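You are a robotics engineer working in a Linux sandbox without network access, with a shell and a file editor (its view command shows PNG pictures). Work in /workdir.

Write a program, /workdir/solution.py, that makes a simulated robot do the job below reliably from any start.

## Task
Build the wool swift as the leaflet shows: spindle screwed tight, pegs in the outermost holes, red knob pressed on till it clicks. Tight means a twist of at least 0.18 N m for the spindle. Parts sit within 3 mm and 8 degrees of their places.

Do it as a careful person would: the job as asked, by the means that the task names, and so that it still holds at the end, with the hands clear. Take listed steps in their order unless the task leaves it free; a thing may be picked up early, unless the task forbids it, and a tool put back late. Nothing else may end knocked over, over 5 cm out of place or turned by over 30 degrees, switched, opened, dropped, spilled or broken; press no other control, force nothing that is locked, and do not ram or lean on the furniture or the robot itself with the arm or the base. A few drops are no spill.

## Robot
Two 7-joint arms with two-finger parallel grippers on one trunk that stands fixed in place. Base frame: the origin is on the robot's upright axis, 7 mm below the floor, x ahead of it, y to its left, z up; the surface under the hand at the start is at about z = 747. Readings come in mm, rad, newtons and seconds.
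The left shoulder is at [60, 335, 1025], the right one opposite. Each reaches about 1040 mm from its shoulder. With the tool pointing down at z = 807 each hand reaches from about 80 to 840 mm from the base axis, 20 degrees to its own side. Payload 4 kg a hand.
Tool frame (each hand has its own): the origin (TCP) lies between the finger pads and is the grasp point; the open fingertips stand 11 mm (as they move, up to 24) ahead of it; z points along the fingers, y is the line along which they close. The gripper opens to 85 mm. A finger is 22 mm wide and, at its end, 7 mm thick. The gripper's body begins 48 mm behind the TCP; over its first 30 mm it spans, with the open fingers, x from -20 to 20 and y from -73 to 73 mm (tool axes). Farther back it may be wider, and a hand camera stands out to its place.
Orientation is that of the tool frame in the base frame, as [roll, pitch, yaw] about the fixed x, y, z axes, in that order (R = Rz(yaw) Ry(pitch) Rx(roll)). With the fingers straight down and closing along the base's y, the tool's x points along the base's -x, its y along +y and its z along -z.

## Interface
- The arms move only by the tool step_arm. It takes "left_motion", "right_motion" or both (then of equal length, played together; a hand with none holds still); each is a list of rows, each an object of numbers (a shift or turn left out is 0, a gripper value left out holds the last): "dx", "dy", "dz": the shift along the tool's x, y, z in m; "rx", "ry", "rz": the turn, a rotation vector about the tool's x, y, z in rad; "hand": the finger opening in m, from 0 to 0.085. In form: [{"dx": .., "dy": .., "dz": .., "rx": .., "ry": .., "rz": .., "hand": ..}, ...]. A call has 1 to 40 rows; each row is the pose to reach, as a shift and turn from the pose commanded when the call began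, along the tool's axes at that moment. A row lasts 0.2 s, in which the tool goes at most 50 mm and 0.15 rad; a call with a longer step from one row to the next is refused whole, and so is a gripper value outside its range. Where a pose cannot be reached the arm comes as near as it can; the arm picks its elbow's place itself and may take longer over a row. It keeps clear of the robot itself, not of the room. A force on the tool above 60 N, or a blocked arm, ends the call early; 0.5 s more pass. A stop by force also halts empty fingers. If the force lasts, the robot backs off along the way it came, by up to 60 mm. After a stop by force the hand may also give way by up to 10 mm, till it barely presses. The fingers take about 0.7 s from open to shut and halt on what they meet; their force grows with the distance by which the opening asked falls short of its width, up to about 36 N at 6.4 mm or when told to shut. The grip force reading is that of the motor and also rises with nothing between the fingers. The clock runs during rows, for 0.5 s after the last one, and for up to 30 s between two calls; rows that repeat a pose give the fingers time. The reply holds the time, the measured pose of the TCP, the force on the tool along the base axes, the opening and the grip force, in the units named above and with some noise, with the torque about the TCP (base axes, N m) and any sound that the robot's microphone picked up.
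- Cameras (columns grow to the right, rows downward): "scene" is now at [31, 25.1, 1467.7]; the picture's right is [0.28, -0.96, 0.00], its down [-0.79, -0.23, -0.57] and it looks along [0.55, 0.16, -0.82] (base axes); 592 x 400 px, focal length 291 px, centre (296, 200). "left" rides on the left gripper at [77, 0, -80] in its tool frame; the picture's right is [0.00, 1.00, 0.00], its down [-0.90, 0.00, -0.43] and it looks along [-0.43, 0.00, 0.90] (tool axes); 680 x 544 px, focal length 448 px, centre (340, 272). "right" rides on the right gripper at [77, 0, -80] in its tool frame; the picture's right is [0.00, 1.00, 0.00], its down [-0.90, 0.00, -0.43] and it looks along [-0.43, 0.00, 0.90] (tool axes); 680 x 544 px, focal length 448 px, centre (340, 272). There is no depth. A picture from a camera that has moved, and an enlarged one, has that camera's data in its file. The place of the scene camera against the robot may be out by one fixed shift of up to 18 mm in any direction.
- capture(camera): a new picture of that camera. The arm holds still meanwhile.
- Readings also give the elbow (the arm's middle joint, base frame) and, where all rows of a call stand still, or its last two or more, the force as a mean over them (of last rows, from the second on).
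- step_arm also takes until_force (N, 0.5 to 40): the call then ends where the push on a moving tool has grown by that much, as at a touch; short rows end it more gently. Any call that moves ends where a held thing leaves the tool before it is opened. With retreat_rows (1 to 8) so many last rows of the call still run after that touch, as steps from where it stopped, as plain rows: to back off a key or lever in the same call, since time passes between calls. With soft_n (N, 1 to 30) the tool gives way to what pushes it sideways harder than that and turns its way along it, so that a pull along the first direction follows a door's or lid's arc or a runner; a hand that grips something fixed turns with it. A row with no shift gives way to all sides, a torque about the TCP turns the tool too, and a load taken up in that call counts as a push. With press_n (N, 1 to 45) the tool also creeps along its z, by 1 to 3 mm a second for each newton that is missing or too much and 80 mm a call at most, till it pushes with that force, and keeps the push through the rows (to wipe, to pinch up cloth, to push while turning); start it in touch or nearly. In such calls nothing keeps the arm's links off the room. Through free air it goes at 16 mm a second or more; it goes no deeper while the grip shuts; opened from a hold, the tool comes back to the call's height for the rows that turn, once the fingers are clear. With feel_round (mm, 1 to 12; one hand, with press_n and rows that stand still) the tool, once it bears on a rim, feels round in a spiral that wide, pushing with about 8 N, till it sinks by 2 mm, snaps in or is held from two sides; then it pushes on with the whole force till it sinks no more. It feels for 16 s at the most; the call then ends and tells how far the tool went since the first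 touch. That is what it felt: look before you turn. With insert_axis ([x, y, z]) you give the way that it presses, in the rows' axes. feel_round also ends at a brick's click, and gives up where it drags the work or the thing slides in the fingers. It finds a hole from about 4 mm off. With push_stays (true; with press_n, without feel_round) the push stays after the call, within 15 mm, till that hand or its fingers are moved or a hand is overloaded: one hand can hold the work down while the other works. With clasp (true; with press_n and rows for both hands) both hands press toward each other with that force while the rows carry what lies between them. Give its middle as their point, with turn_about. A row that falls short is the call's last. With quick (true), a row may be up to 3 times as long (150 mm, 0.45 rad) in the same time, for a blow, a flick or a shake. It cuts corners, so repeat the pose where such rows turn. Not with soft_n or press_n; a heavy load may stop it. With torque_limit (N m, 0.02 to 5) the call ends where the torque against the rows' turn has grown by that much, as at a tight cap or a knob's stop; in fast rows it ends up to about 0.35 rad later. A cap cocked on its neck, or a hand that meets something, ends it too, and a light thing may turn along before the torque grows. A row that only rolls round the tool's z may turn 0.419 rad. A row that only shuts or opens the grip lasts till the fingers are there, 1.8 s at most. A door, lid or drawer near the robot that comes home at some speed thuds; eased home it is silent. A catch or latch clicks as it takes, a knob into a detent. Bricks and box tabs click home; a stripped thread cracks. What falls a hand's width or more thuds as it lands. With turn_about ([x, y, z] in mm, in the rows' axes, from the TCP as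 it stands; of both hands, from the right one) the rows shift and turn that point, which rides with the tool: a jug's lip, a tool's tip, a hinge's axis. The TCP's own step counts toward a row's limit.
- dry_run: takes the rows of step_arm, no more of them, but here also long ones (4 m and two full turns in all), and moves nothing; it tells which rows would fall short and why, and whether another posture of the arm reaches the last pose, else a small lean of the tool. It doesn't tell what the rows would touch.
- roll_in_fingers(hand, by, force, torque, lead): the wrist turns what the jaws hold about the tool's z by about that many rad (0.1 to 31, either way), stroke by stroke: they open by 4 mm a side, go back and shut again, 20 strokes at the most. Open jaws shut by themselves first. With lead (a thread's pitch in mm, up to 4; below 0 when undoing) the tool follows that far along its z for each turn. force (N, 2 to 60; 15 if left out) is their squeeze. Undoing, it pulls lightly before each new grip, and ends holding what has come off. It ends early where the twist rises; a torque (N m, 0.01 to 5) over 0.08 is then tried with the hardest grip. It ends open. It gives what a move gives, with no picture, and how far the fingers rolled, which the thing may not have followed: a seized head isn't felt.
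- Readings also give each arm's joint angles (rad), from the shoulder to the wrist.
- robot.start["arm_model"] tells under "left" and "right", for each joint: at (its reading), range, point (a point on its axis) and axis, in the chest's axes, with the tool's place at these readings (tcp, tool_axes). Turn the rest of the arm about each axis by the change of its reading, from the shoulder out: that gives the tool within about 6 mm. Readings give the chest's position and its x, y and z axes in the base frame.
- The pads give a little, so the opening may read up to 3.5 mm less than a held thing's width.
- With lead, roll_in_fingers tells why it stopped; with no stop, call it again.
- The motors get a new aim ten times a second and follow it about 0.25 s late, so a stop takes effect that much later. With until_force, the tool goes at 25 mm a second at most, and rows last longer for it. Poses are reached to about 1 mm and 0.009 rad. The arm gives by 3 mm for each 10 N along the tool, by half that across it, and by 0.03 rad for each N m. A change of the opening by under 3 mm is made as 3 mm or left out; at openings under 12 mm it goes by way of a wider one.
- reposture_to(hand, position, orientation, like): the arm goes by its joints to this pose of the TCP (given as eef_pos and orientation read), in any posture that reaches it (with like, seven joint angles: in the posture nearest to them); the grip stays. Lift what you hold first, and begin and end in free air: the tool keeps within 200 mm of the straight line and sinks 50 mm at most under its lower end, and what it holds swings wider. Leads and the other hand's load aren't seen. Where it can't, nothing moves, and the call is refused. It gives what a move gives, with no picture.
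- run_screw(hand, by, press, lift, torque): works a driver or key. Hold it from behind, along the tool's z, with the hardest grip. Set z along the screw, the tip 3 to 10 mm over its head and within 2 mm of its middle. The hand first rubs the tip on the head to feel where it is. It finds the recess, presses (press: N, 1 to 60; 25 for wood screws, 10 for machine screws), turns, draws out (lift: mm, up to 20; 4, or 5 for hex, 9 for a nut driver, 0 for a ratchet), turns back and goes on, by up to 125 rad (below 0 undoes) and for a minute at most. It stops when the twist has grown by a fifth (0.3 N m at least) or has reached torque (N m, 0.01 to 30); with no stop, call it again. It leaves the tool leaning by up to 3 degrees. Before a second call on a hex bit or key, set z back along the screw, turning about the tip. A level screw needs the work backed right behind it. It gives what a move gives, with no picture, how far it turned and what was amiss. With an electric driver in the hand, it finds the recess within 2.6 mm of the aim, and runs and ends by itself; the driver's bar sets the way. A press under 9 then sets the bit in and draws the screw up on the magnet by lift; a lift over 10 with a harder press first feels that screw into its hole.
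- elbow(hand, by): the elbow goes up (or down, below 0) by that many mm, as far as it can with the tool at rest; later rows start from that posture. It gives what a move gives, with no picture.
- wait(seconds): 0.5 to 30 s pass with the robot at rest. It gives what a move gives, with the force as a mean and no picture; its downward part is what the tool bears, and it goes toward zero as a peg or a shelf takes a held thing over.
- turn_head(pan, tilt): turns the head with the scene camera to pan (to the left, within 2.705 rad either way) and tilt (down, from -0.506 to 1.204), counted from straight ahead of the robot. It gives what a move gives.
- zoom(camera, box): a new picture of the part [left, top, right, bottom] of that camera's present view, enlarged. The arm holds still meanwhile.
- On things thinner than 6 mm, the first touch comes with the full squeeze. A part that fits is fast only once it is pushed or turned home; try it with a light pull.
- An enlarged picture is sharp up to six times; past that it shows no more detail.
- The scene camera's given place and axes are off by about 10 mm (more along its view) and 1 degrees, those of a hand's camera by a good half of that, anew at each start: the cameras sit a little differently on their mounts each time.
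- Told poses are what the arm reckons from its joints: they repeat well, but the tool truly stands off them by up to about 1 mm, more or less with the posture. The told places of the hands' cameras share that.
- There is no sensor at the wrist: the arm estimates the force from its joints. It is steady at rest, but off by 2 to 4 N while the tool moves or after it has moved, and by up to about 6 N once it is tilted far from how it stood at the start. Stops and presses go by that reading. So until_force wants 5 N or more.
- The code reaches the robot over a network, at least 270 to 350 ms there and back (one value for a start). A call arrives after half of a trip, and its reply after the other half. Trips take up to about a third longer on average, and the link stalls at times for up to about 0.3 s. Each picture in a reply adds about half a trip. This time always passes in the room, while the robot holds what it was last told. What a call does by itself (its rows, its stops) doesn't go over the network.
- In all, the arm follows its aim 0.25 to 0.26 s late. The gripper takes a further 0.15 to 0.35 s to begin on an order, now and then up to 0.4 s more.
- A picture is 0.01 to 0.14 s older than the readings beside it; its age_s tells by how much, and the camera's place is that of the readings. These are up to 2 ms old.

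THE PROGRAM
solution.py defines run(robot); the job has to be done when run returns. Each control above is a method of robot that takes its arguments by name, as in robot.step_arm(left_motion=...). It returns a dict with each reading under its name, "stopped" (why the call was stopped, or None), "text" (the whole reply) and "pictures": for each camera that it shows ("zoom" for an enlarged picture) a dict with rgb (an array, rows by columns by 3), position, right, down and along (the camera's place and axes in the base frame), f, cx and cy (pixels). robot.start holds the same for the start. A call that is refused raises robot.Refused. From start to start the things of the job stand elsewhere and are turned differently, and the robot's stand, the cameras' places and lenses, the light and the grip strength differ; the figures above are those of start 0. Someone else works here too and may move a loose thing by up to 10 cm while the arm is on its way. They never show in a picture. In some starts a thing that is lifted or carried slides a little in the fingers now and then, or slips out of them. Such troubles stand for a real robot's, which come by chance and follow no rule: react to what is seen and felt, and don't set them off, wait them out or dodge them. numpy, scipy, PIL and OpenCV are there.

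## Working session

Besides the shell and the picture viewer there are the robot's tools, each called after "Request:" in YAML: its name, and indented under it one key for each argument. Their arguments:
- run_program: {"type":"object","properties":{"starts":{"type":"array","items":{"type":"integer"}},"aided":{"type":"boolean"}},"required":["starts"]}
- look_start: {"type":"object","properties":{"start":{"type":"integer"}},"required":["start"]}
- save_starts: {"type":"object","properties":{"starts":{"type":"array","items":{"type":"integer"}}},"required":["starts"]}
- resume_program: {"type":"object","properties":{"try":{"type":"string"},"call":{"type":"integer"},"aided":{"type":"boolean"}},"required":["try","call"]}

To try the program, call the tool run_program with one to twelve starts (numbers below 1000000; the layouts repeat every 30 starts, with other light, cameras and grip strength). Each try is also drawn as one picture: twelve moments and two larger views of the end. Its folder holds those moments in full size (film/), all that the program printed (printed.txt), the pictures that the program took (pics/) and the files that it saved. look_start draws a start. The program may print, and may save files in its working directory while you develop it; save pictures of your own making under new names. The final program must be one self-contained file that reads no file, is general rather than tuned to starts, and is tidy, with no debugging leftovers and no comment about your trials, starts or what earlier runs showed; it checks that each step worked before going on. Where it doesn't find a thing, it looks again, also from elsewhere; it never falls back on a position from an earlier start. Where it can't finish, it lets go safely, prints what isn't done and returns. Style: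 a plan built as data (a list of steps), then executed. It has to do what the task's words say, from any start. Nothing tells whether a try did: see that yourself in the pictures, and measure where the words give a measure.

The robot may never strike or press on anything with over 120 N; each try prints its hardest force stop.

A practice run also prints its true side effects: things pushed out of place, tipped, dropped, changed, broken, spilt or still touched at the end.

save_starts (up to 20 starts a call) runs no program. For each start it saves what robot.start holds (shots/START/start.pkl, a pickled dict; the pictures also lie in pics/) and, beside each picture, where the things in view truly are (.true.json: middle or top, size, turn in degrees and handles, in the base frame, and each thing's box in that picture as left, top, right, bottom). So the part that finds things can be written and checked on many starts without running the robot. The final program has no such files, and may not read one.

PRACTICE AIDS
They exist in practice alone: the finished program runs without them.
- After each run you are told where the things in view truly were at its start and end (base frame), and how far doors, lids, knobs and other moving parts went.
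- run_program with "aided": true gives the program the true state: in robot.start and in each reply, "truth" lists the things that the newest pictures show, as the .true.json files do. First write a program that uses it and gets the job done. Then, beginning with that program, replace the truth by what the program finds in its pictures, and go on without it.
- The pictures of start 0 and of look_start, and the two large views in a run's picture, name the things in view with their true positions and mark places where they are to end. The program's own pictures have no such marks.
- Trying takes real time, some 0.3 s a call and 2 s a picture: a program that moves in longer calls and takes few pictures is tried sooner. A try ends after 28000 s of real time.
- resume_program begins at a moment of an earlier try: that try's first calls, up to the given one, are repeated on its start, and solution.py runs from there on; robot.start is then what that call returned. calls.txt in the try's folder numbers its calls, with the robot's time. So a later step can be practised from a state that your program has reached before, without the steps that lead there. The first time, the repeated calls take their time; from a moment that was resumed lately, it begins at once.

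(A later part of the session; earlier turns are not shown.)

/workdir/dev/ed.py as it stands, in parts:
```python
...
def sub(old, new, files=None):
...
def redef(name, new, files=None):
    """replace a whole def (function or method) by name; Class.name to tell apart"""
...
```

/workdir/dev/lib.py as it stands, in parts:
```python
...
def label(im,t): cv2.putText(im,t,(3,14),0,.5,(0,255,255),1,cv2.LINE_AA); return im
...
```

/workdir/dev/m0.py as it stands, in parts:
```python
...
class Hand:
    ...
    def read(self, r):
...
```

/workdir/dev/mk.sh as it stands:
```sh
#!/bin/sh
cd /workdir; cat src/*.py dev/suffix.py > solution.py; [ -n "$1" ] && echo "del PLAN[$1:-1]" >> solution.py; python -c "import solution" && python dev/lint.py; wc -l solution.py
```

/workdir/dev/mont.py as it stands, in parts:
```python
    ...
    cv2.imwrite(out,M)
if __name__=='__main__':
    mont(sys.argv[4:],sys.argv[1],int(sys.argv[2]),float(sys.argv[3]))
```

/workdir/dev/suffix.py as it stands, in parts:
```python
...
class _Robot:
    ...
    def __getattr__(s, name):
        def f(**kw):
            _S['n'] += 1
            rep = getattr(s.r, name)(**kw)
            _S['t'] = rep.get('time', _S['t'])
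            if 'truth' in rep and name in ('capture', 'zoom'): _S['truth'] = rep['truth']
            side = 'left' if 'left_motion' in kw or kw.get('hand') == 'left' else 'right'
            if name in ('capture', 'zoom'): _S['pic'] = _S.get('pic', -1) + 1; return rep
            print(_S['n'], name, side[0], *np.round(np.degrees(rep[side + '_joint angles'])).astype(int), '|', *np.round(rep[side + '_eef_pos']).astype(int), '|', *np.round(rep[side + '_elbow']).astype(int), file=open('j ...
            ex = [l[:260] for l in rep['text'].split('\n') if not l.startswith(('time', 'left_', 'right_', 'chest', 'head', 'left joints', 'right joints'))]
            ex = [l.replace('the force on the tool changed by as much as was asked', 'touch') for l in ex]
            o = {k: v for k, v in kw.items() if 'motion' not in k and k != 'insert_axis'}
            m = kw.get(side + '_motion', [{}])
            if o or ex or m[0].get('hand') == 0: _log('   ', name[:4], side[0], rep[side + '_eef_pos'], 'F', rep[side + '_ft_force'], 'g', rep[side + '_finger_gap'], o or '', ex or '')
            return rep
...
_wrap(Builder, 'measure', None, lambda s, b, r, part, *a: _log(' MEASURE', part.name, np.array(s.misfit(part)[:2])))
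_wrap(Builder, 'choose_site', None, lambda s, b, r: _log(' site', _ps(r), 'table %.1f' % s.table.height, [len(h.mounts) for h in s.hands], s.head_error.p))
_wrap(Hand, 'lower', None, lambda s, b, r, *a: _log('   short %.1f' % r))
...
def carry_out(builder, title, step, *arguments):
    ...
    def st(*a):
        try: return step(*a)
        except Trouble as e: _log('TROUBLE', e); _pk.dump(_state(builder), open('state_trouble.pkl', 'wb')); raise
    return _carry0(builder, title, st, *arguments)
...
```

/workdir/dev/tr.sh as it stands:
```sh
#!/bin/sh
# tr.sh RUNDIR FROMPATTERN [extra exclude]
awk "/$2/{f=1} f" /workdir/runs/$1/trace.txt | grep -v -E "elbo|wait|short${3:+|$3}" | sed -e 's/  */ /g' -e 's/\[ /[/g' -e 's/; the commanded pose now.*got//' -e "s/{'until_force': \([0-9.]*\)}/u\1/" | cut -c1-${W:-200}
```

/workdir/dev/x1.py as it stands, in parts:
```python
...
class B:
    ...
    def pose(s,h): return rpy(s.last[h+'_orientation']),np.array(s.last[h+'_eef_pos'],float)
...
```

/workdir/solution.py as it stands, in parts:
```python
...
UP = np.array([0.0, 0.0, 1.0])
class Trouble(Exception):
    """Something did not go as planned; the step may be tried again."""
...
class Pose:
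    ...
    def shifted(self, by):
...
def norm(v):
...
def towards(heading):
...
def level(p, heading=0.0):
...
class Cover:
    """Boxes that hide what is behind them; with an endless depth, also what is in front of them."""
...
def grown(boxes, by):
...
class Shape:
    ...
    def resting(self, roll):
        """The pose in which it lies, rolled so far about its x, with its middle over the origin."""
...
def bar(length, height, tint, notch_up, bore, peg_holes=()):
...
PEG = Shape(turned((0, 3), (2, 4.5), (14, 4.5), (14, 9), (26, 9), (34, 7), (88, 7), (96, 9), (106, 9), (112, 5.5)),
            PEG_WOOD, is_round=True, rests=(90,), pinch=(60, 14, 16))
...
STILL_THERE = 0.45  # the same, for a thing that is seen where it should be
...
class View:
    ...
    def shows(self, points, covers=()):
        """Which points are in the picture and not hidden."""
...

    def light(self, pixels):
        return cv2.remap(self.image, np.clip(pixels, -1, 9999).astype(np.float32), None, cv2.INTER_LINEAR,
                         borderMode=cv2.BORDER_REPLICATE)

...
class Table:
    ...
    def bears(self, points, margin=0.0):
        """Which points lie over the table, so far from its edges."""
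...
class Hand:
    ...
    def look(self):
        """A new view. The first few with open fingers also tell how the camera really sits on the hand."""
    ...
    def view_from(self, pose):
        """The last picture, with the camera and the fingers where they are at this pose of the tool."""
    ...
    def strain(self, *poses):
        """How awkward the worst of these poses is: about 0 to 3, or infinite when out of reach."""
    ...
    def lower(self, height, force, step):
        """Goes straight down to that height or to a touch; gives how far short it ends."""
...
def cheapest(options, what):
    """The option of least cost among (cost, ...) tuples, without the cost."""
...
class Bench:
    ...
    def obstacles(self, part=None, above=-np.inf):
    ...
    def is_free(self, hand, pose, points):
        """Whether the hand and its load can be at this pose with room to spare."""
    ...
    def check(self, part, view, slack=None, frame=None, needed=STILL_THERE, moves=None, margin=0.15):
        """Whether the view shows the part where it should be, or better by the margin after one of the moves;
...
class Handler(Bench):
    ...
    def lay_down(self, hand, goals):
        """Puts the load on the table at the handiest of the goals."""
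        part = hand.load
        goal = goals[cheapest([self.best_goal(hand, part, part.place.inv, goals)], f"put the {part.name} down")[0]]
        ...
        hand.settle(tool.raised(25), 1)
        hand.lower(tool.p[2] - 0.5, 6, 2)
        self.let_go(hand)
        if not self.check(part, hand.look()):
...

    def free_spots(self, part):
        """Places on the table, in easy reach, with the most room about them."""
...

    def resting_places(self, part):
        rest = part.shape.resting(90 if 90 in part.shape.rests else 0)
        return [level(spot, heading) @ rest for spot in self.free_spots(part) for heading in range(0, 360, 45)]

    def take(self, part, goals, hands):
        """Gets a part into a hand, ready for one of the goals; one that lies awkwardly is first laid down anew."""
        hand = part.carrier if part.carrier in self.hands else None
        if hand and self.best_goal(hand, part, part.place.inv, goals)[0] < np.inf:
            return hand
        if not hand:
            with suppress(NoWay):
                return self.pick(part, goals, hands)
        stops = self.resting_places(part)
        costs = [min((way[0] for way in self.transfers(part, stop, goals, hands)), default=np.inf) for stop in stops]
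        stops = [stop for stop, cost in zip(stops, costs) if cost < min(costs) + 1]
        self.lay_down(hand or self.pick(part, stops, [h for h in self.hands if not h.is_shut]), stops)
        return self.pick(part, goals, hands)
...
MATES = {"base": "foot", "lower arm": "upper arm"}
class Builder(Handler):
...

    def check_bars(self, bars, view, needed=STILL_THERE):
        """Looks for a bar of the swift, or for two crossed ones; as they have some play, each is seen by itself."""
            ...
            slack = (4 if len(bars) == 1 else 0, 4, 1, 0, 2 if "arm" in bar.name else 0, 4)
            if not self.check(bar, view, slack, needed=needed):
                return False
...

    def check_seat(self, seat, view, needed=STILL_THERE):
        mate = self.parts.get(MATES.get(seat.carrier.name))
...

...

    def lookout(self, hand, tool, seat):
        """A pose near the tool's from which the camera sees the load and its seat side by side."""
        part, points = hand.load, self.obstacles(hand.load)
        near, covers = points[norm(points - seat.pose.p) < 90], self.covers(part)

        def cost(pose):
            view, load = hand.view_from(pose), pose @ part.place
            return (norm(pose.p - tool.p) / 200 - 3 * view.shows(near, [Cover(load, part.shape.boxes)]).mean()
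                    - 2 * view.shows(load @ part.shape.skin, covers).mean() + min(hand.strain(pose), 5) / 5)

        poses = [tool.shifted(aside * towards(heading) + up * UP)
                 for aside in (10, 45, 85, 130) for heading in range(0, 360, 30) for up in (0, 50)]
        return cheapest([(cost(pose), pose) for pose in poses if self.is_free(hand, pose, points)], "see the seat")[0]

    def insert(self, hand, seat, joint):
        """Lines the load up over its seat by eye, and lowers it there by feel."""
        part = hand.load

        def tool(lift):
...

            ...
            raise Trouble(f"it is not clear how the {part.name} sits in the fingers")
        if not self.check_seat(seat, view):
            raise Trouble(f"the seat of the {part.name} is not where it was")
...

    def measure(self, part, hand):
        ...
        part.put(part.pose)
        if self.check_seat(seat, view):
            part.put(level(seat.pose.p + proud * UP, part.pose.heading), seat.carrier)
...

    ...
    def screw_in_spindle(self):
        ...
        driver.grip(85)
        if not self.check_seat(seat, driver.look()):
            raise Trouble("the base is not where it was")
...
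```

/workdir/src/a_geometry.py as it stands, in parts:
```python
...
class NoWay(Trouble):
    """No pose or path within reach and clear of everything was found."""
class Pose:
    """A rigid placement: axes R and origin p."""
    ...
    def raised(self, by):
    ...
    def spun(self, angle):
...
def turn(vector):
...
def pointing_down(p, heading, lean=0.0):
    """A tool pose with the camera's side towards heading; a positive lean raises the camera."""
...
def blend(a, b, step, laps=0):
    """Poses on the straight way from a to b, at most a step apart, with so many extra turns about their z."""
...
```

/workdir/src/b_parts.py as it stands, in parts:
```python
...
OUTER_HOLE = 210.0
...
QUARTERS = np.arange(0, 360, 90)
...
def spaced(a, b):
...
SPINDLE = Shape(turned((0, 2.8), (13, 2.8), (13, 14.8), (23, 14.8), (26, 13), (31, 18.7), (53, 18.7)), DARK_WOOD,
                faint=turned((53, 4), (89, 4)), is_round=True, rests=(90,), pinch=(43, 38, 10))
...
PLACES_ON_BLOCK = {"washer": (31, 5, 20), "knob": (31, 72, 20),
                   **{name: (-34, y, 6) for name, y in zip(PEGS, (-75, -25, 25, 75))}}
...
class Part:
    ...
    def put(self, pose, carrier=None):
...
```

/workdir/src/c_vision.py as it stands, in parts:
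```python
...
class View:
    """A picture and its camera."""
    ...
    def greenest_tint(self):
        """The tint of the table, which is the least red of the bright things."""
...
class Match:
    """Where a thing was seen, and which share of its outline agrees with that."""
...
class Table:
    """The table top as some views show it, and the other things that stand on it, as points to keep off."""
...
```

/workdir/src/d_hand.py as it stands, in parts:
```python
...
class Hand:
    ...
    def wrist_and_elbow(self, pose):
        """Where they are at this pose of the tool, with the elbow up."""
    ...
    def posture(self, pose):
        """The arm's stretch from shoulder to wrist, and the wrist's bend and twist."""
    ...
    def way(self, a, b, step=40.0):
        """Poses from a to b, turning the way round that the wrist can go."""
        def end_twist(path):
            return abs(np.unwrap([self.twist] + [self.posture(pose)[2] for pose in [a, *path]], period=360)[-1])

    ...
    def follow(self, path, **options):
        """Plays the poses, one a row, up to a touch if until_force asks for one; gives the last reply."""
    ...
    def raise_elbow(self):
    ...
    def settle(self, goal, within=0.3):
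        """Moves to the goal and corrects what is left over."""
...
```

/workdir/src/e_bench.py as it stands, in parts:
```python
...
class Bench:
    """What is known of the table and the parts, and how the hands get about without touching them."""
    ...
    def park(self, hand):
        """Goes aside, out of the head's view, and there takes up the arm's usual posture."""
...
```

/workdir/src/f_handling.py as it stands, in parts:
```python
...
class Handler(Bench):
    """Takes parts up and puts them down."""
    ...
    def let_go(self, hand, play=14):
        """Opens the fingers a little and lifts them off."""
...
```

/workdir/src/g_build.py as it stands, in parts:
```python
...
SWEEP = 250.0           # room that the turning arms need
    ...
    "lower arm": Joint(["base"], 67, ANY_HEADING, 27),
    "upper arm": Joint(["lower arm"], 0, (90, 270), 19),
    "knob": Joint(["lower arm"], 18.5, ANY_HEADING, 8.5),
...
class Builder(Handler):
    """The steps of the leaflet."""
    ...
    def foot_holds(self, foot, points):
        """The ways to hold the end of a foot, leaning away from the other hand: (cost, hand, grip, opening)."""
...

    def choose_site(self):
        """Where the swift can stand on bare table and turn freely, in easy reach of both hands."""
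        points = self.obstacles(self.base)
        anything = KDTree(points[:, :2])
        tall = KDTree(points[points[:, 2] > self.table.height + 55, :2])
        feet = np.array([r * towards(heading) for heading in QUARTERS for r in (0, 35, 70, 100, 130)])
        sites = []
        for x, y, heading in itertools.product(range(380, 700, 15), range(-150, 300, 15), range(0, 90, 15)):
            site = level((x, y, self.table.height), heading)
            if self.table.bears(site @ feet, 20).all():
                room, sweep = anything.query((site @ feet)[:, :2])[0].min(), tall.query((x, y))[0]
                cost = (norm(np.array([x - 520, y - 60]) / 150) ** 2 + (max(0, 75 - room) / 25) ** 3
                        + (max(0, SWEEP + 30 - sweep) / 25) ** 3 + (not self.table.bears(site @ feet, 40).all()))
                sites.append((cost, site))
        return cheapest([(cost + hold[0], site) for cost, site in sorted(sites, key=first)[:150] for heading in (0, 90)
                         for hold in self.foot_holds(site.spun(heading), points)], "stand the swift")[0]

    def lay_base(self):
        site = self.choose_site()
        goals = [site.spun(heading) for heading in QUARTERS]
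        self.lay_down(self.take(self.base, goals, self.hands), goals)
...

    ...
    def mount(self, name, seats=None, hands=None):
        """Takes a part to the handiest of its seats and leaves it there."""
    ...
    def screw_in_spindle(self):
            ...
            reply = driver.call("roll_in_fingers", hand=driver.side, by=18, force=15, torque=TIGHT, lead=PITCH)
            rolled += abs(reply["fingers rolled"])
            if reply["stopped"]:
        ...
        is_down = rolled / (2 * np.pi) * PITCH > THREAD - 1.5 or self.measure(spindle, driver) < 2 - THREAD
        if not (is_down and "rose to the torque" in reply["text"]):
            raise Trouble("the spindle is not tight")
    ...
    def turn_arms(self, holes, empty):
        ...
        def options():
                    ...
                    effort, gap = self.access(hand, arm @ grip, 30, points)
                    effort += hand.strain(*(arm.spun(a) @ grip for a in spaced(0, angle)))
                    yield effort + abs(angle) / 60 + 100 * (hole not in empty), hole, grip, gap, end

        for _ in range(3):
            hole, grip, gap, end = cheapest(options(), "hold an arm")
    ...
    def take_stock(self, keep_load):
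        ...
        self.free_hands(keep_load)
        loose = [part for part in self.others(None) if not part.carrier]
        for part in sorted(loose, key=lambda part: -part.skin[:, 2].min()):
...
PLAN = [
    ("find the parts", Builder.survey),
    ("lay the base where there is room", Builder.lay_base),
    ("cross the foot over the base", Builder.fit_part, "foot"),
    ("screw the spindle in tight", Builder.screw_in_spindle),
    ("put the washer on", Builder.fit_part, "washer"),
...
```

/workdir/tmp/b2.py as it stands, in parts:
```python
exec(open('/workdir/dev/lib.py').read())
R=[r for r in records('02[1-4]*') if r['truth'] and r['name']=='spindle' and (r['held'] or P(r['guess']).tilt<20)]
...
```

View /workdir/tmp/m.png

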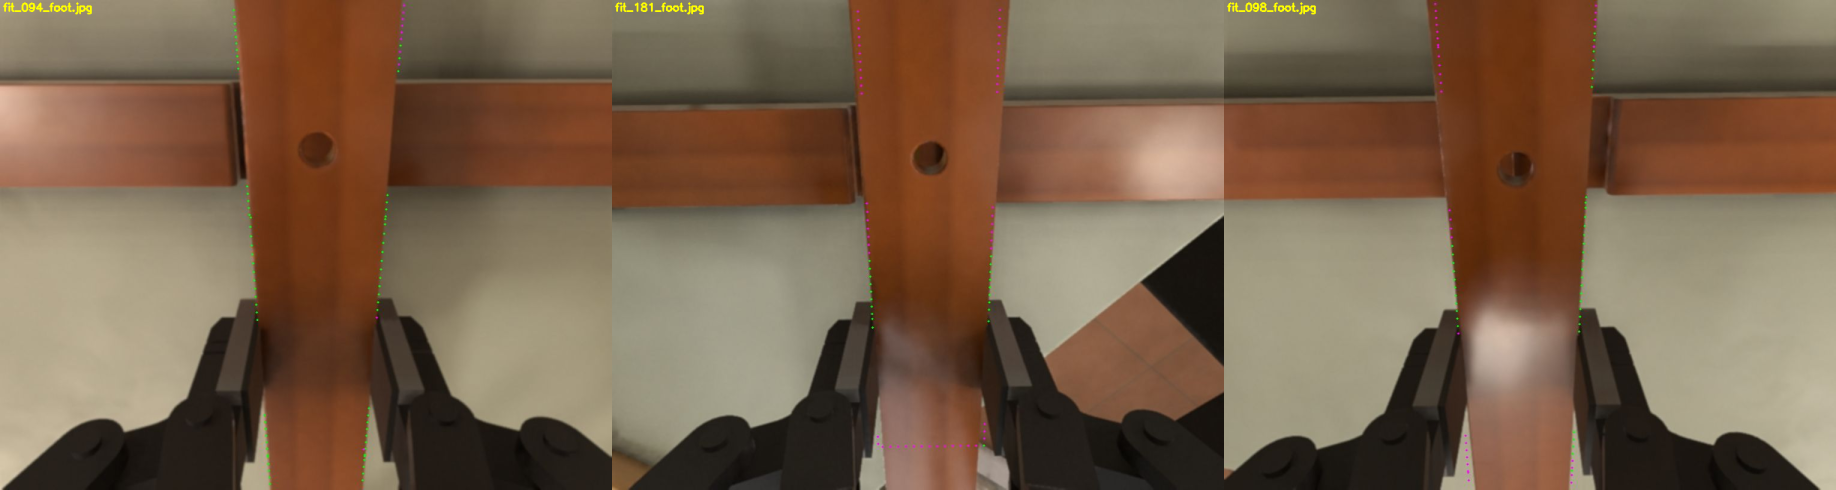

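```bash
cd /workdir && cat > tmp/e.py <<'E'
import sys; sys.path.insert(0,'/workdir/dev')
from ed import *
redef('lookout','''
    def lookout(self, hand, tool, seat):
        """A pose near the tool's from which the camera sees the load and its seat side by side."""
        part, points, covers = hand.load, self.obstacles(hand.load), self.covers(hand.load)
        bars = np.vstack([bar.skin for bar in self.bars_at(seat)])

        def cost(pose):
            view, load = hand.view_from(pose), pose @ part.place
            return (norm(pose.p - tool.p) / 300 + min(hand.strain(pose), 5) / 10
                    - 3 * view.share_shown(bars, seat.pose.p, [Cover(load, grown(part.shape.boxes, 3))])
                    - 2 * view.share_shown(load @ part.shape.skin, load.p, covers))

        poses = [tool.shifted(aside * towards(heading) + up * UP)
                 for aside in (25, 55, 90, 130) for heading in range(0, 360, 30) for up in (0, 50)]
        return cheapest([(cost(pose), pose) for pose in poses if self.is_free(hand, pose, points)], "see the seat")[0]
''')
sub('''    def light(self, pixels):''','''    def share_shown(self, points, centre, covers):
        """The share of the points that is seen, where those near the centre count most."""
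        return np.average(self.shows(points, covers), weights=(norm(points - centre) + 10) ** -2)

    def light(self, pixels):''')
redef('check_seat','''
    def bars_at(self, seat):
        """The bar that carries a seat, and the one that crosses it there."""
        mate = self.parts.get(MATES.get(seat.carrier.name))
        return [seat.carrier, mate] if seat.shape is not PEG and mate.carrier is seat.carrier else [seat.carrier]
''')
sub("def check_bars(self, bars, view, needed=STILL_THERE):","def check_bars(self, bars, view):")
sub("self.check(bar, view, slack, needed=needed)","self.check(bar, view, slack)")
sub("if not self.check_seat(seat, view):","if not self.check_bars(self.bars_at(seat), view):")
sub("if self.check_seat(seat, view):","if self.check_bars(self.bars_at(seat), view):")
sub("self.check_seat(seat, driver.look())","self.check_bars(self.bars_at(seat), driver.look())")
redef('free_spots','')
redef('resting_places','''
    def resting_places(self, part):
        """Poses on the table, in easy reach, with the most room about them: a few for each heading."""
        rest = part.shape.resting(90 if 90 in part.shape.rests else 0)
        anything, places = KDTree(self.obstacles(part)[:, :2]), []
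        grid = np.array([(x, y, self.table.height) for x in range(400, 700, 30) for y in range(-360, 481, 30)])
        grid = grid[self.table.bears(grid, 90)]
        for heading in range(0, 360, 45):
            points = grid[:, None] + level((0, 0, 0), heading) @ rest @ part.shape.skin[::5]
            room = anything.query(points[..., :2])[0].min(1) * self.table.bears(points).all(1)
            for _ in range(4):
                spot = grid[np.argmax(room)]
                places += [level(spot, heading) @ rest] * int(room.max() > 20)
                room[norm(grid - spot) < 100] = 0
        return places
''')
sub('''        hand.lower(tool.p[2] - 0.5, 6, 2)
''','''        if hand.lower(tool.p[2] - 0.5, 6, 2) > 10:
            raise Trouble(f"something lies under the {part.name}")
''')
E
python tmp/e.py; dev/mk.sh; echo "ATTEMPTS = 3" >> solution.py; cat dev/x1.py | head -50
```

```text
1564 solution.py
import numpy as np, pickle, os, sys
from scipy.spatial.transform import Rotation as Rot
np.set_printoptions(precision=2,suppress=True,linewidth=200)
D=np.radians
Z=np.array([0,0,1.])
def rpy(o): return Rot.from_euler('xyz', o).as_matrix()
def hd(a): return np.array([np.cos(D(a)),np.sin(D(a)),0])
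def down(yaw, lean=0.0):
    x=hd(yaw); z=-Z
    return np.c_[x,np.cross(z,x),z]@Rot.from_rotvec([0,D(lean),0]).as_matrix()
STD=('time','left','right','chest','head')
class B:
    def __init__(s,robot):
        s.r=robot; s.log=[]; s.last=robot.wait(seconds=0.5); s.C={h:s.pose(h) for h in ('left','right')}
    def pose(s,h): return rpy(s.last[h+'_orientation']),np.array(s.last[h+'_eef_pos'],float)
    def show(s,h,t=''):
        L=s.last; R1,p1=s.pose(h)
        ex=[l for l in L['text'].split('\n') if not l.startswith(('time','left_','right_','chest','head','left joints','right joints'))]
        print(t,h[0],L['time'],p1,'e',p1-s.C[h][1],'F',L[h+'_ft_force'],'T',L[h+'_wrist_torque'],'g',L[h+'_finger_gap'],L[h+'_gripper_force'],ex or '')
    def move(s,h,R,p,hand=None,step=40,ast=0.14,extra=0,t=None,**kw):
        if R is None: R=s.C[h][0]
        p=np.array(p,float)
        R0,p0=s.C[h]
        d=R0.T@(p-p0); w=Rot.from_matrix(R0.T@R).as_rotvec()
        n=min(40-extra,max(1,int(np.ceil(max(np.linalg.norm(d)/step,np.linalg.norm(w)/ast)))))
        rows=[dict(zip(['dx','dy','dz','rx','ry','rz'],map(float,np.r_[d/1000,w]*i/n))) for i in list(range(1,n+1))+[n]*extra]
        if hand is not None:
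            for r in rows: r['hand']=hand/1000
        s.last=s.r.step_arm(**{h+'_motion':rows},**kw)
        s.C[h]=(R,p)
        if t is not None or s.last['stopped'] or kw or np.linalg.norm(s.pose(h)[1]-p)>2: s.show(h,t or '')
        if s.last['stopped'] or 'press_n' in kw or 'soft_n' in kw: s.C[h]=s.pose(h)
        return s.last
    def rel(s,h,d,**kw): return s.move(h,None,s.C[h][1]+np.array(d),**kw)
    def grip(s,h,g):
        s.last=s.r.step_arm(**{h+'_motion':[dict(hand=g/1000)]}); s.show(h,'grip')
    def call(s,name,h,**kw):
        s.last=getattr(s.r,name)(hand=h,**kw); s.show(h,name); s.C[h]=s.pose(h)
    def snap(s,h,tag='',names=()):
        r=s.r.capture(camera=h); p=r['pictures'][h]
        s.log.append(dict(tag=tag,cam=h,pic=p,pose=s.pose(h) if h!='scene' else None,truth=r.get('truth'),gap=s.last.get(h+'_finger_gap')))
        s.T={}
        for t in r.get('truth',[]):
            s.T.setdefault(t['name'],[]).append(t)
            if t['name'] in names: print('   ',t['name'],t['centre'],t['yaw'],t['tilt'],t['foot_top_z'])
        return p
    def zoom(s,h,pic,P,k,tag=''):
        d=np.array(P)-pic['position']; u=pic['cx']+pic['f']*(d@pic['right'])/(d@pic['along']); v=pic['cy']+pic['f']*(d@pic['down'])/(d@pic['along'])
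        H,W=pic['rgb'].shape[:2]; w,hh=W/k/2,H/k/2
        u=min(max(u,w),W-w); v=min(max(v,hh),H-hh)
```

Request:
run_program:
  starts: [2]
  aided: true

```text
start 2: the program ran to its end; ended at 1093 s after 434 calls; force stops 0; side effects: none; picture: runs/026_start2/film.png
truly, at the start (base frame, mm): swift base middle [556.0, 1.0, 741.0], turned 79.0 degrees; cross foot middle [450.0, 122.0, 741.0], turned -87.0 degrees; thick washer middle [514.0, -332.0, 757.0], turned 167.0 degrees; swift arm middle [674.0, 11.0, 740.0], turned 86.0 degrees; swift arm middle [696.0, 312.0, 740.0], turned -16.0 degrees; skein peg middle [450.0, -251.0, 794.0], turned 167.0 degrees; skein peg middle [499.0, -262.0, 794.0], turned 167.0 degrees; skein peg middle [548.0, -273.0, 794.0], turned 167.0 degrees; skein peg middle [597.0, -284.0, 794.0], turned 167.0 degrees; spindle middle [617.0, -467.0, 751.0], turned 120.0 degrees; red knob middle [579.0, -347.0, 763.0], turned -103.0 degrees; drilled block middle [516.0, -301.0, 745.0], turned -103.0 degrees; leaflet middle [847.0, -22.0, 865.0], turned -97.0 degrees
truly, at the end (base frame, mm): swift base middle [512.0, -15.0, 741.0], turned 105.0 degrees; cross foot middle [512.0, -15.0, 741.0], turned 17.0 degrees; thick washer middle [512.0, -15.0, 795.0], turned -60.0 degrees; swift arm middle [512.0, -14.0, 807.0], turned -30.0 degrees; swift arm middle [512.0, -14.0, 807.0], turned -119.0 degrees; skein peg middle [409.0, -197.0, 857.0], turned 137.0 degrees; skein peg middle [330.0, 90.0, 857.0], turned 91.0 degrees; skein peg middle [693.0, -119.0, 857.0], turned -150.0 degrees; skein peg middle [596.0, -284.0, 794.0], turned 167.0 degrees; spindle middle [512.0, -15.0, 782.0], turned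 -148.0 degrees; red knob middle [512.0, -15.0, 827.0], turned 1.0 degrees; leaflet middle [847.0, -22.0, 865.0], turned -97.0 degrees; drilled block middle [516.0, -302.0, 745.0], turned -103.0 degrees; wool ball middle [829.0, -502.0, 762.0], turned 173.0 degrees
cross the foot over the base: the foot did not go down
screw the spindle in tight: there is no free way for the right hand
push peg 3 into an outermost hole: there is no free way for the right hand
push peg 3 into an outermost hole: there is no free way for the right hand
push peg 3 into an outermost hole: there is no free way for the right hand
Not done: push peg 3 into an outermost hole; push peg 4 into an outermost hole; stand clear
```

```bash
cd /workdir && W=150 dev/tr.sh 026_start2 "STEP cross" "examine" | grep -B9 TROUBLE | head -52; tail -22 runs/026_start2/trace.txt | grep -E "HELD|END|peg 3" | cut -c1-150
```

```text
86 175 see foot ok 0.87 [448.6 121.3 733.1] h92.3 t0.0 d [-1.9 -1.1 -1.4] [0.7 0.1 -0.2] ERR [-0.4 -0.7 1.1]
89 183 step l [446.0, 176.5, 758.7] F [0.6, -0.5, -0.3] g 52.4 u8 
90 185 step l [446.2, 176.6, 759.0] F [-0.3, -0.3, 0.0] g 30.0 
91 186 picked left [446.6 176.8 788.6] h-87.5 t0.1 twist -60/-65
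91 186 insert foot
94 193 see foot HELD ok 0.99 [576.7 102.1 826.6] h-165.3 t0.8 d [-0.5 0.1 0.7] [0. -0.4 0.1] ERR [-0.3 -0. 0.6]
94 193 see base ok 0.69 [517. -10.7 739.4] h106.4 t0.5 d [4.1 -1.4 0.1] [-0. 0. 1.3] ERR [3. 4.2 7.4]
101 206 step l [464.5, -26.4, 774.6] F [0.3, -0.4, 1.5] g 30.0 u7.0 ["stopped in row 14 (left hand): touch"]
102 208 step l [464.5, -26.5, 774.4] F [0.7, 0.4, 1.3] g 30.0 u7.0 ["stopped in row 5 (left hand): touch"]
102 208 TROUBLE the foot did not go down
--
152 310 see foot ok 0.99 [514.2 -15.4 732.8] h-164.7 t0.0 d [-0. 0. -0.4] [-0. -0. -0.] ERR [0.2 -0.4 0.8]
152 310 MEASURE foot [0. -0.4]
152 310 STEP screw the spindle in tight cpu 38
152 310 pick spindle
155 317 see spindle ok 0.94 [579.1 -488.9 751.5] h120.2 t89.5 d [0.3 0.5 -0.4] [0.2 -0.4 -0. ] ERR [0.6 0.5 0.8]
158 325 step r [620.5, -464.6, 763.5] F [-1.6, -1.2, 1.1] g 60.5 u8 
160 329 step r [619.3, -464.7, 764.5] F [-1.5, -1.8, 0.7] g 38.1 
161 331 picked right [619.3 -464.7 793.9] h30.0 t19.4 twist 36/33
161 331 insert spindle
161 331 TROUBLE there is no free way for the right hand
--
412 1051 step r [548.5, -273.9, 806.9] F [-1.5, -0.1, 1.1] g 35.9 u8 
413 1052 step r [548.8, -273.9, 807.9] F [-1.3, -0.6, 1.6] g 14.0 
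414 1054 picked right [549.5 -274.1 838.1] h-12.8 t1.4 twist -7/-19
414 1054 insert peg 3
416 1057 see peg 3 HELD ok 0.98 [673.2 -131.2 836. ] h-59.7 t0.8 d [1.2 -0. 0.4] [0. 0.7 0. ] ERR [0.5 0.7 1. ]
416 1057 see lower arm ok 0.97 [512.3 -14.2 799.8] h-29.6 t0.1 d [0.1 0.5 -0. ] [0.1 0.1 0.1] ERR [0.3 -0.2 0.8]
422 1069 step r [694.3, -118.0, 869.4] F [-0.3, -0.2, 2.7] g 13.5 u12 
423 1072 step r [695.5, -117.7, 862.7] F [-3.2, -1.9, 13.5] g 13.5 {'press_n': 14} 
423 1072 inserted [695.5 -117.7 862.7] h30.4 t0.6 [1.2 -8.2]
425 1077 TROUBLE there is no free way for the right hand
405 1036  pick peg 3
409 1043   see peg 3  ok 0.76 [ 547.5 -273.9  739.2] h-102.8 t0.8 d [-0.1  0.1 -0. ] [ 0.7  0.7 -0. ] ERR [ 0.3 -0.9  1.2]
414 1054  insert peg 3
416 1057   see peg 3 HELD ok 0.98 [ 673.2 -131.2  836. ] h-59.7 t0.8 d [ 1.2 -0.   0.4] [0.  0.7 0. ] ERR [0.5 0.7 1. ]
434 1093 END cpu 58
```

```bash
cd /workdir && W=150 dev/tr.sh 026_start2 "STEP lay" | head -14; W=150 dev/tr.sh 026_start2 "STEP push peg 3" | head -8; awk '$1>=395 && $1<=425' runs/026_start2/joints.txt | awk '$3=="l" || $1>423' | tail -5; python dev/mont.py tmp/m.png 3 0.6 $(ls runs/026_start2/fit*base.jpg | head -3)
```

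```text
67 129 STEP lay the base where there is room cpu 24
67 129 site [515. -15. 733.2] h15.0 t0.0 table 733.2 [3, 7] [12.4 4.3 -14.3]
67 129 pick base
70 142 see base ok 0.99 [556.8 0.9 733.2] h79.2 t0.0 d [0.1 -0. 0. ] [0.2 0. -0. ] ERR [0.8 -0.1 1.2]
72 149 step r [549.9, -33.3, 758.6] F [0.3, -1.2, 0.6] g 52.4 u8 
73 150 step r [549.9, -33.2, 759.2] F [0.3, -1.0, 0.8] g 30.0 
74 152 picked right [550.2 -33. 789.6] h79.0 t0.5 twist 56/47
76 154 see base HELD ok 0.95 [515.3 -14.8 767.7] h104.9 t0.3 d [0. -0.1 0.3] [0. -0.2 -0.1] ERR [0.3 0.3 0.7]
78 160 step r [523.3, -48.8, 765.2] F [-0.4, -2.0, 1.3] g 30.0 u6 ["stopped in row 12 (right hand): touch"]
79 161 step r [523.5, -49.0, 764.8] F [-0.3, -2.2, 0.0] g 30.0 u6 ["stopped in row 4 (right hand): touch"]
82 165 see base ok 0.74 [512.9 -9.3 739.3] h105.1 t0.5 d [-1.6 5.6 0. ] [0. 0. 0.4] ERR [-1.1 5.6 7.3]
82 165 STEP cross the foot over the base cpu 30
82 165 pick foot
86 175 see foot ok 0.87 [448.6 121.3 733.1] h92.3 t0.0 d [-1.9 -1.1 -1.4] [0.7 0.1 -0.2] ERR [-0.4 -0.7 1.1]
393 1004 STEP push peg 3 into an outermost hole cpu 55
399 1018 see lower arm ok 1.00 [512.2 -14.8 799.8] h60.1 t0.3 d [-0.4 1.2 -0. ] [0.1 -0.1 -0.1] ERR [0.1 0.2 0.8]
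402 1027 step l [442.2, -136.5, 820.2] F [0.3, -1.6, 1.9] g 52.4 u8 
403 1029 step l [442.2, -136.5, 820.2] F [0.2, -1.5, 1.9] g 30.0 
405 1036 pick peg 3
409 1043 see peg 3 ok 0.76 [547.5 -273.9 739.2] h-102.8 t0.8 d [-0.1 0.1 -0. ] [0.7 0.7 -0. ] ERR [0.3 -0.9 1.2]
412 1051 step r [548.5, -273.9, 806.9] F [-1.5, -0.1, 1.1] g 35.9 u8 
413 1052 step r [548.8, -273.9, 807.9] F [-1.3, -0.6, 1.6] g 14.0 
403 step_arm l 58 52 15 69 -13 61 -102 | 442 -136 820 | 241 51 1283
404 step_arm l 36 34 -8 107 7 39 -26 | 381 37 820 | 254 194 1373
405 step_arm l 32 34 -10 108 9 39 -18 | 390 55 820 | 262 209 1374
424 step_arm r 21 60 7 41 -6 80 14 | 695 -118 867 | 403 -208 1236
425 step_arm r 20 58 7 34 -6 89 14 | 694 -118 926 | 397 -212 1247
```

View /workdir/tmp/m.png

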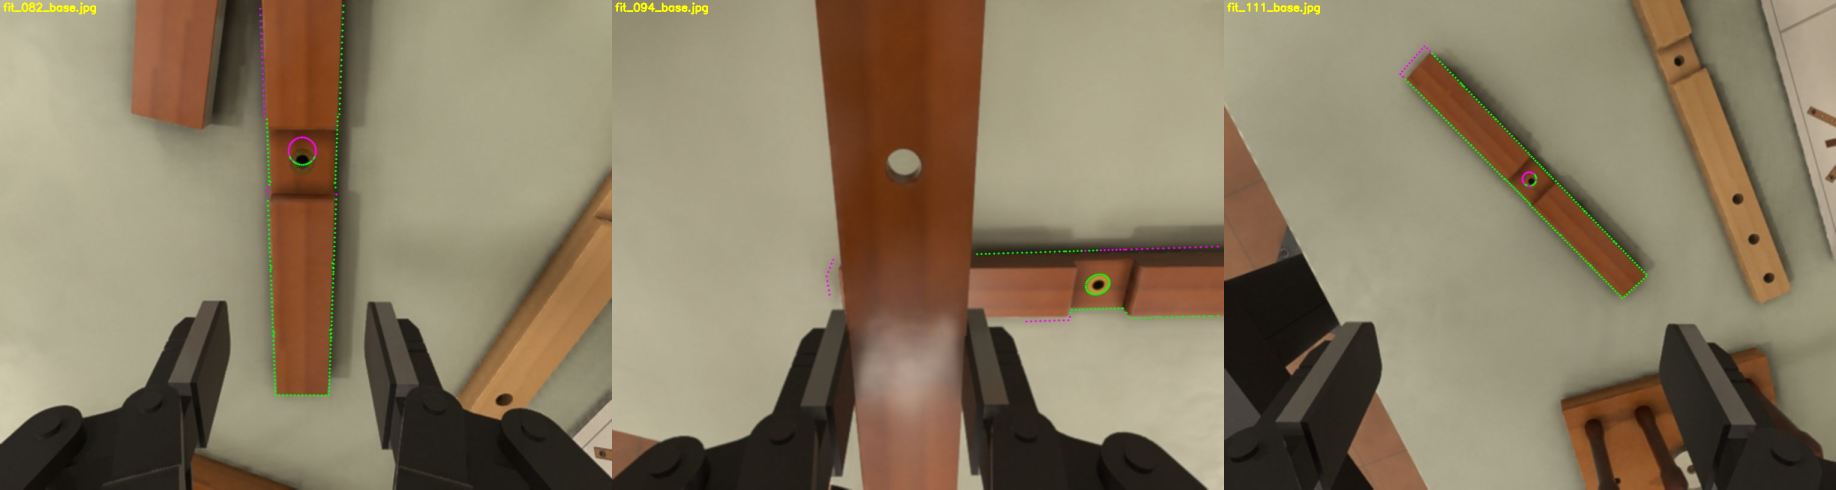

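```bash
cd /workdir && cat > tmp/e.py <<'E'
import sys; sys.path.insert(0,'/workdir/dev')
from ed import *
sub("np.unwrap([self.twist] + [","np.unwrap([self.twist / 4] + [")
sub('''        if hand.lower(tool.p[2] - 0.5, 6, 2) > 10:
            raise Trouble(f"something lies under the {part.name}")
        self.let_go(hand)
        if not self.check(part, hand.look()):
''','''        if hand.lower(tool.p[2] - 0.5, 8, 2) > 10:
            raise Trouble(f"something lies under the {part.name}")
        self.let_go(hand)
        part.put(goal)
        if not self.check(part, hand.look(), needed=0.8):
''')
redef('fly','''
    def routes(self, hand, goal):
        """Lists of poses to pass between going up and coming down: the lowest first, then those by a detour."""
        start = hand.pose
        for height in np.arange(min(start.p[2], goal.p[2]), self.table.height + 420, 20):
            yield [pose.raised(max(0, height - pose.p[2])) for pose in (start, goal)]
        stops = [pointing_down((x, y * hand.sign, self.table.height + up), heading)
                 for up in (200, 280) for x, y in ((480, 250), (420, 60), (480, 450)) for heading in range(0, 360, 45)]
        for stop, (first_lift, last_lift) in itertools.product(stops, itertools.product((0, 60, 130), repeat=2)):
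            if hand.strain(stop) < 1.5:
                yield [start.raised(first_lift), stop, goal.raised(last_lift)]

    def fly(self, hand, goal):
        """Goes up as far as needed, across, and down to the goal."""
        points = self.obstacles(hand.load)
        for route in self.routes(hand, goal):
            legs = list(itertools.pairwise(route))
            poses = itertools.chain(route, (pose for leg in legs for pose in hand.way(*leg, 15)))
            if all(self.is_free(hand, pose, points) for pose in poses):
                path = [pose for leg in [(hand.pose, route[0]), *legs] for pose in hand.way(*leg)]
                hand.follow(path + blend(route[-1], goal, 30) + [goal])
                hand.raise_elbow()
                return hand.settle(goal, 2)
        raise NoWay(f"there is no free way for the {hand.side} hand")
''')
redef('choose_site','''
    def choose_site(self):
        """Where the base is to lie, so that the swift stands on bare table and turns freely, in easy reach."""
        foot, spindle = self.parts["foot"], self.parts["spindle"]
        points = self.obstacles(self.base, foot, spindle)
        tall = points[points[:, 2] > self.table.height + 55]
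        sites = [level((x, y, self.table.height), heading)
                 for x in range(380, 700, 15) for y in range(-150, 300, 15) for heading in range(0, 180, 15)]
        cross = np.array([r * towards(heading) for heading in (0, 180, 90, 270) for r in (0, 35, 70, 100, 130)])
        feet = np.array([site @ cross for site in sites])

        def nearness(these, those, wanted):
            return (np.maximum(0, wanted - KDTree(those[:, :2]).query(these[..., :2])[0].min(1)) / 25) ** 3

        costs = (norm((feet[:, 0, :2] - (500, 60)) / 150) ** 2 + nearness(feet[:, :1], tall, SWEEP + 30)
                 + nearness(feet, np.vstack([points, spindle.skin]), 75) + nearness(feet[:, :10], foot.skin, 75)
                 + ~self.table.bears(feet, 40).all(1) + np.where(self.table.bears(feet, 20).all(1), 0, np.inf))
        return cheapest([(costs[k] + hold[0], sites[k]) for k in np.argsort(costs)[:200] for heading in (0, 90)
                         for hold in self.foot_holds(sites[k].spun(heading), points)], "stand the swift")[0]
''')
sub("goals = [site.spun(heading) for heading in QUARTERS]","goals = [site, site.spun(180)]")
redef('others','''
    def others(self, *parts):
        return [other for other in self.parts.values() if other.place and other not in parts]
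''')
redef('obstacles','''
    def obstacles(self, *parts, above=-np.inf):
        """Points on everything that stands on the table, but for these parts."""
        points = np.vstack([self.table.clutter, *(other.skin for other in self.others(*parts))])
        return points[points[:, 2] > above]
''')
sub("self.others(None)","self.others()")
sub('''                    effort += hand.strain(*(arm.spun(a) @ grip for a in spaced(0, angle)))
''','''                    effort += hand.strain(*(arm.spun(a) @ grip for a in spaced(0, angle)))
                    over_hole = pointing_down(arms.pose.p - OUTER_HOLE * towards(end) + 170 * UP, 0)
                    effort += 3 * min(self.right.strain(over_hole), 5)
''')
E
python tmp/e.py; dev/mk.sh; sed -i "s/open('state_trouble.pkl', 'wb')/open('trouble%d.pkl' % _S['n'], 'wb')/" dev/suffix.py
cat > dev/plan.py <<'E'
"""offline planner check: no vision, perfect robot"""
exec(open('/workdir/dev/lib.py').read())
import time
class Fake:
    class Refused(Exception): pass
    def __init__(s,k):
        s.start=pickle.load(open(f'/workdir/shots/{k}/start.pkl','rb')); s.t=0
        s.pose={h:Pose(Rotation.from_euler('xyz',s.start[h+'_orientation']).as_matrix(),s.start[h+'_eef_pos']) for h in('left','right')}
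        s.mount={h:s.pose[h].inv@View(s.start['pictures'][h]).eye for h in s.pose}; s.gap=dict(left=85,right=85); s.b=None; s.width=30
    def reply(s):
        r={'text':'rose to the torque','stopped':None,'heard':'click','fingers rolled':28}
        for h,p in s.pose.items():
            H=s.b and getattr(s.b,h)
            r.update({h+'_orientation':Rotation.from_matrix(p.R).as_euler('xyz'),h+'_eef_pos':p.p,h+'_finger_gap':s.gap[h],
              h+'_joint angles':np.radians([0,30,0,90,0,60,-H.sign*H.posture(p)[2] if H else 145]),h+'_elbow':H.wrist_and_elbow(p)[1] if H else 0})
        return r
    def step_arm(s,**kw):
        for h in s.pose:
            m=kw.get(h+'_motion')
            if m and 'hand' in m[-1]: s.gap[h]=m[-1]['hand']*1000 or s.width
            elif m: s.t+=len(m)*.2+1; v=list(m[-1].values()); s.pose[h]=s.pose[h]@Pose(turn(v[3:]),np.array(v[:3])*1000)
        return s.reply()
    def capture(s,camera):
        e=s.pose[camera]@s.mount[camera]
        return dict(pictures={camera:dict(s.start['pictures'][camera],position=e.p,right=e.x,down=e.y,along=e.z)})
    def __getattr__(s,n): return lambda **k: s.reply()
Bench.check=lambda *a,**k: True
def tool_in_picture(*a): return Match()
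_c=Handler.close_on
def _close(s,hand,tool,width): s.robot.width=width; _c(s,hand,tool,width)
Handler.close_on=_close
NOTE=[]
_l=Handler.lay_down
def _lay(s,hand,goals):
    if hand.load.name!='base': NOTE.append('relay '+hand.load.name)
    _l(s,hand,goals)
Handler.lay_down=_lay
_r=Bench.routes
def _routes(s,hand,goal):
    first=True
    for r in _r(s,hand,goal):
        if len(r)==3 and first: NOTE.append('via:%s'%(hand.load and hand.load.name)); first=False
        yield r
Bench.routes=_routes
_i=Builder.insert
def _ins(s,hand,seat,j):
    if hand.load.name=='spindle': NOTE.append('lean%s%.0f'%(hand.side[0],180-(seat.pose@hand.load.place.inv).tilt))
    _i(s,hand,seat,j)
Builder.insert=_ins
def setup(k):
    r=Fake(k); b=Builder(r); r.b=b
    T=[t for kk in (k,k+30) for c in('scene','left','right') if os.path.exists(f'/workdir/shots/{kk}') for t in json.load(open(f'/workdir/shots/{kk}/pics/000_{c}.true.json'))['things']]
    T0=json.load(open(f'/workdir/shots/{k}/pics/000_scene.true.json'))['things']
    g=lambda n,f=lambda t:True:[t for t in T if t['name']==n and f(t)][0]
    z=g('swift base')['foot_top_z'][0]
    v=View(r.start['pictures']['scene']); v.table_tint=v.greenest_tint(); b.table=Table([v],z)
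    for n,t in dict(base=g('swift base'),foot=g('cross foot'),**{'lower arm':g('swift arm',lambda t:t['tilt']<90),'upper arm':g('swift arm',lambda t:t['tilt']>90)}).items():
        b.parts[n].place=level((*t['centre'][:2],z),t['yaw'])
    t=g('drilled block'); bl=level((*t['centre'][:2],z),t['yaw']); pg=np.mean([t['centre'] for t in T0 if t['name']=='skein peg'],0)
    b.parts['block'].place=bl if (bl.inv@pg)[0]<0 else bl.spun(180)
    for n,p in PLACES_ON_BLOCK.items(): b.parts[n].place,b.parts[n].carrier=Pose(p=p),b.parts['block']
    t=g('spindle'); b.parts['spindle'].place=level((*t['centre'][:2],z),t['yaw'])@SPINDLE.resting(90)
    L=[t for t in T if t['name']=='leaflet']
    lp=level((*L[0]['centre'][:2],z),L[0]['yaw']+90) if L else level((b.table.bounds[0][0]+570,-30,z),0)
    c=[lp@(x,y,h) for x in range(-100,260,15) for y in range(-225,226,15) for h in range(10,300,20) if h<30+2.2*(x+100) and (abs(y)==225 or h>min(275,2.2*(x+100)-10))]
    c+=[np.array(t['centre'])+(x,y,h) for t in T0 if t['name']=='wool ball' for x in(-35,0,35) for y in(-45,0,45) for h in (0,40,80)]
    b.table.clutter=np.array(c)
    for h in b.hands: b.park(h)
    return b
def play(k,b=None):
    NOTE.clear(); t0=time.process_time()
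    try: b=b or setup(k)
    except IndexError: return '%d no truth'%k
    for title,step,*a in PLAN[1:]:
        try: step(b,*a)
        except Trouble as e: NOTE.append('FAIL %s: %s'%(title[:16],e)); break
    return '%d site %s h%.0f cpu %.0f t %.0f %s'%(k,b.base.pose.p[:2].round(),b.base.pose.heading,time.process_time()-t0,b.robot.t,' '.join(NOTE))
if __name__=='__main__':
    from multiprocessing import Pool
    ks=[int(a) for a in sys.argv[1:]] or range(30)
    with Pool(2) as p:
        for l in p.imap(play,ks): print(l,flush=True)
E
export OMP_NUM_THREADS=1 OPENBLAS_NUM_THREADS=1; time python dev/plan.py
```

```text
1583 solution.py
0 site [470. 180.] h0 cpu 17 t 565 relay spindle leanl45
1 site [650.   0.] h165 cpu 20 t 580 relay spindle leanl54
2 site [545. 210.] h120 cpu 11 t 292 leanr70 FAIL press the knob o: there is no way to press there
3 site [440.  15.] h15 cpu 14 t 547 leanl45
4 site [425.  75.] h45 cpu 16 t 530 leanr54
5 site [485.  45.] h90 cpu 16 t 576 relay spindle leanl45
6 site [440.  75.] h-135 cpu 8 t 69 FAIL screw the spindl: there is no way to take the spindle
7 site [440.  75.] h-15 cpu 15 t 530 leanr45
8 site [455. -15.] h45 cpu 15 t 535 leanl54
9 site [ 562. -221.] h3 cpu 5 t 20 FAIL lay the base whe: there is no way to stand the swift
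10 site [380. 165.] h150 cpu 14 t 414 leanl54 FAIL push peg 3 into : there is no way to hold an arm
11 site [485.  45.] h180 cpu 15 t 543 leanl45
12 site [380. 165.] h-45 cpu 13 t 404 leanr70 FAIL push peg 3 into : there is no way to hold an arm
13 site [455.  45.] h-135 cpu 14 t 522 leanr70
14 site [485.  30.] h-165 cpu 16 t 550 leanl54
15 site [425.  60.] h120 cpu 10 t 330 leanr70 FAIL push peg 1 into : there is no way to take the peg 1
16 site [500.  30.] h-30 cpu 17 t 538 leanr70 via:spindle
17 site [485.  30.] h105 cpu 17 t 567 relay spindle leanl45
18 site [425.  45.] h90 cpu 14 t 529 leanr45
19 site [575.  30.] h165 cpu 19 t 568 relay spindle leanl45
20 site [395.  60.] h15 cpu 13 t 359 relay spindle leanl45 FAIL push peg 1 into : there is no way to take the peg 1
21 site [410. -30.] h-165 cpu 12 t 362 relay spindle leanl45 FAIL push peg 1 into : there is no way to take the peg 1
22 site [500.  75.] h15 cpu 14 t 560 leanl45
23 site [470.  60.] h180 cpu 16 t 557 relay spindle leanl45
24 site [470. 105.] h-165 cpu 15 t 551 leanl54
25 site [455.  15.] h-15 cpu 19 t 562 relay spindle leanl45
26 site [440. 180.] h105 cpu 12 t 347 leanr70 FAIL push peg 1 into : there is no way to take the peg 1
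27 site [380. 120.] h135 cpu 14 t 403 leanr45 FAIL push peg 3 into : there is no way to hold an arm
28 site [455.  45.] h75 cpu 16 t 547 leanl54
29 site [380.  15.] h90 cpu 19 t 559 relay spindle leanl54
real	3m48.365s
user	7m16.837s
sys	0m0.384s
```

```bash
cd /workdir && cat >> dev/plan.py <<'E'
E
python - <<'E'
s=open('/workdir/dev/plan.py').read()
s=s.replace("def play(k,b=None):","""def topview(b,k):
    im=np.zeros((330,470,3),np.uint8)+30
    f=lambda p:(int(235-p[1]/3.2),int(325-p[0]/3.2))
    g=np.array([(x,y,0) for x in range(100,1100,3) for y in range(-760,760,3)])
    for p in g[b.table.bears(g)]: cv2.circle(im,f(p),1,(80,95,80),-1)
    for p in b.table.clutter: cv2.circle(im,f(p),1,(255,int(p[2]-740)%256,255),-1)
    for n,P_ in b.parts.items():
        for p in P_.skin: cv2.circle(im,f(p),1,(0,0,255) if n in('spindle','knob') else (255,255,255) if P_.shape.is_round else (0,200,255) if 'arm' in n else (255,100,0) if n=='base' else (0,100,200),-1)
    for h in b.hands: cv2.polylines(im,[np.array([f(p) for p in [h.pose.p,*h.wrist_and_elbow(h.pose),h.shoulder]])],False,(0,255,0),2)
    return label(im,str(k))
def play(k,b=None):""")
s=s.replace("    return '%d site","    cv2.imwrite('/workdir/tmp/top%d.png'%k,topview(b,k))\n    return '%d site")
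open('/workdir/dev/plan.py','w').write(s)
E
export OMP_NUM_THREADS=1 OPENBLAS_NUM_THREADS=1; python dev/plan.py 1 2 6 9 10 12 15 20 21 26 27 29 >/dev/null; python dev/mont.py tmp/m.png 4 1.0 $(for k in 1 2 6 9 10 12 15 20 21 26 27 29; do echo tmp/top$k.png; done)
```

```text
(no output)
```

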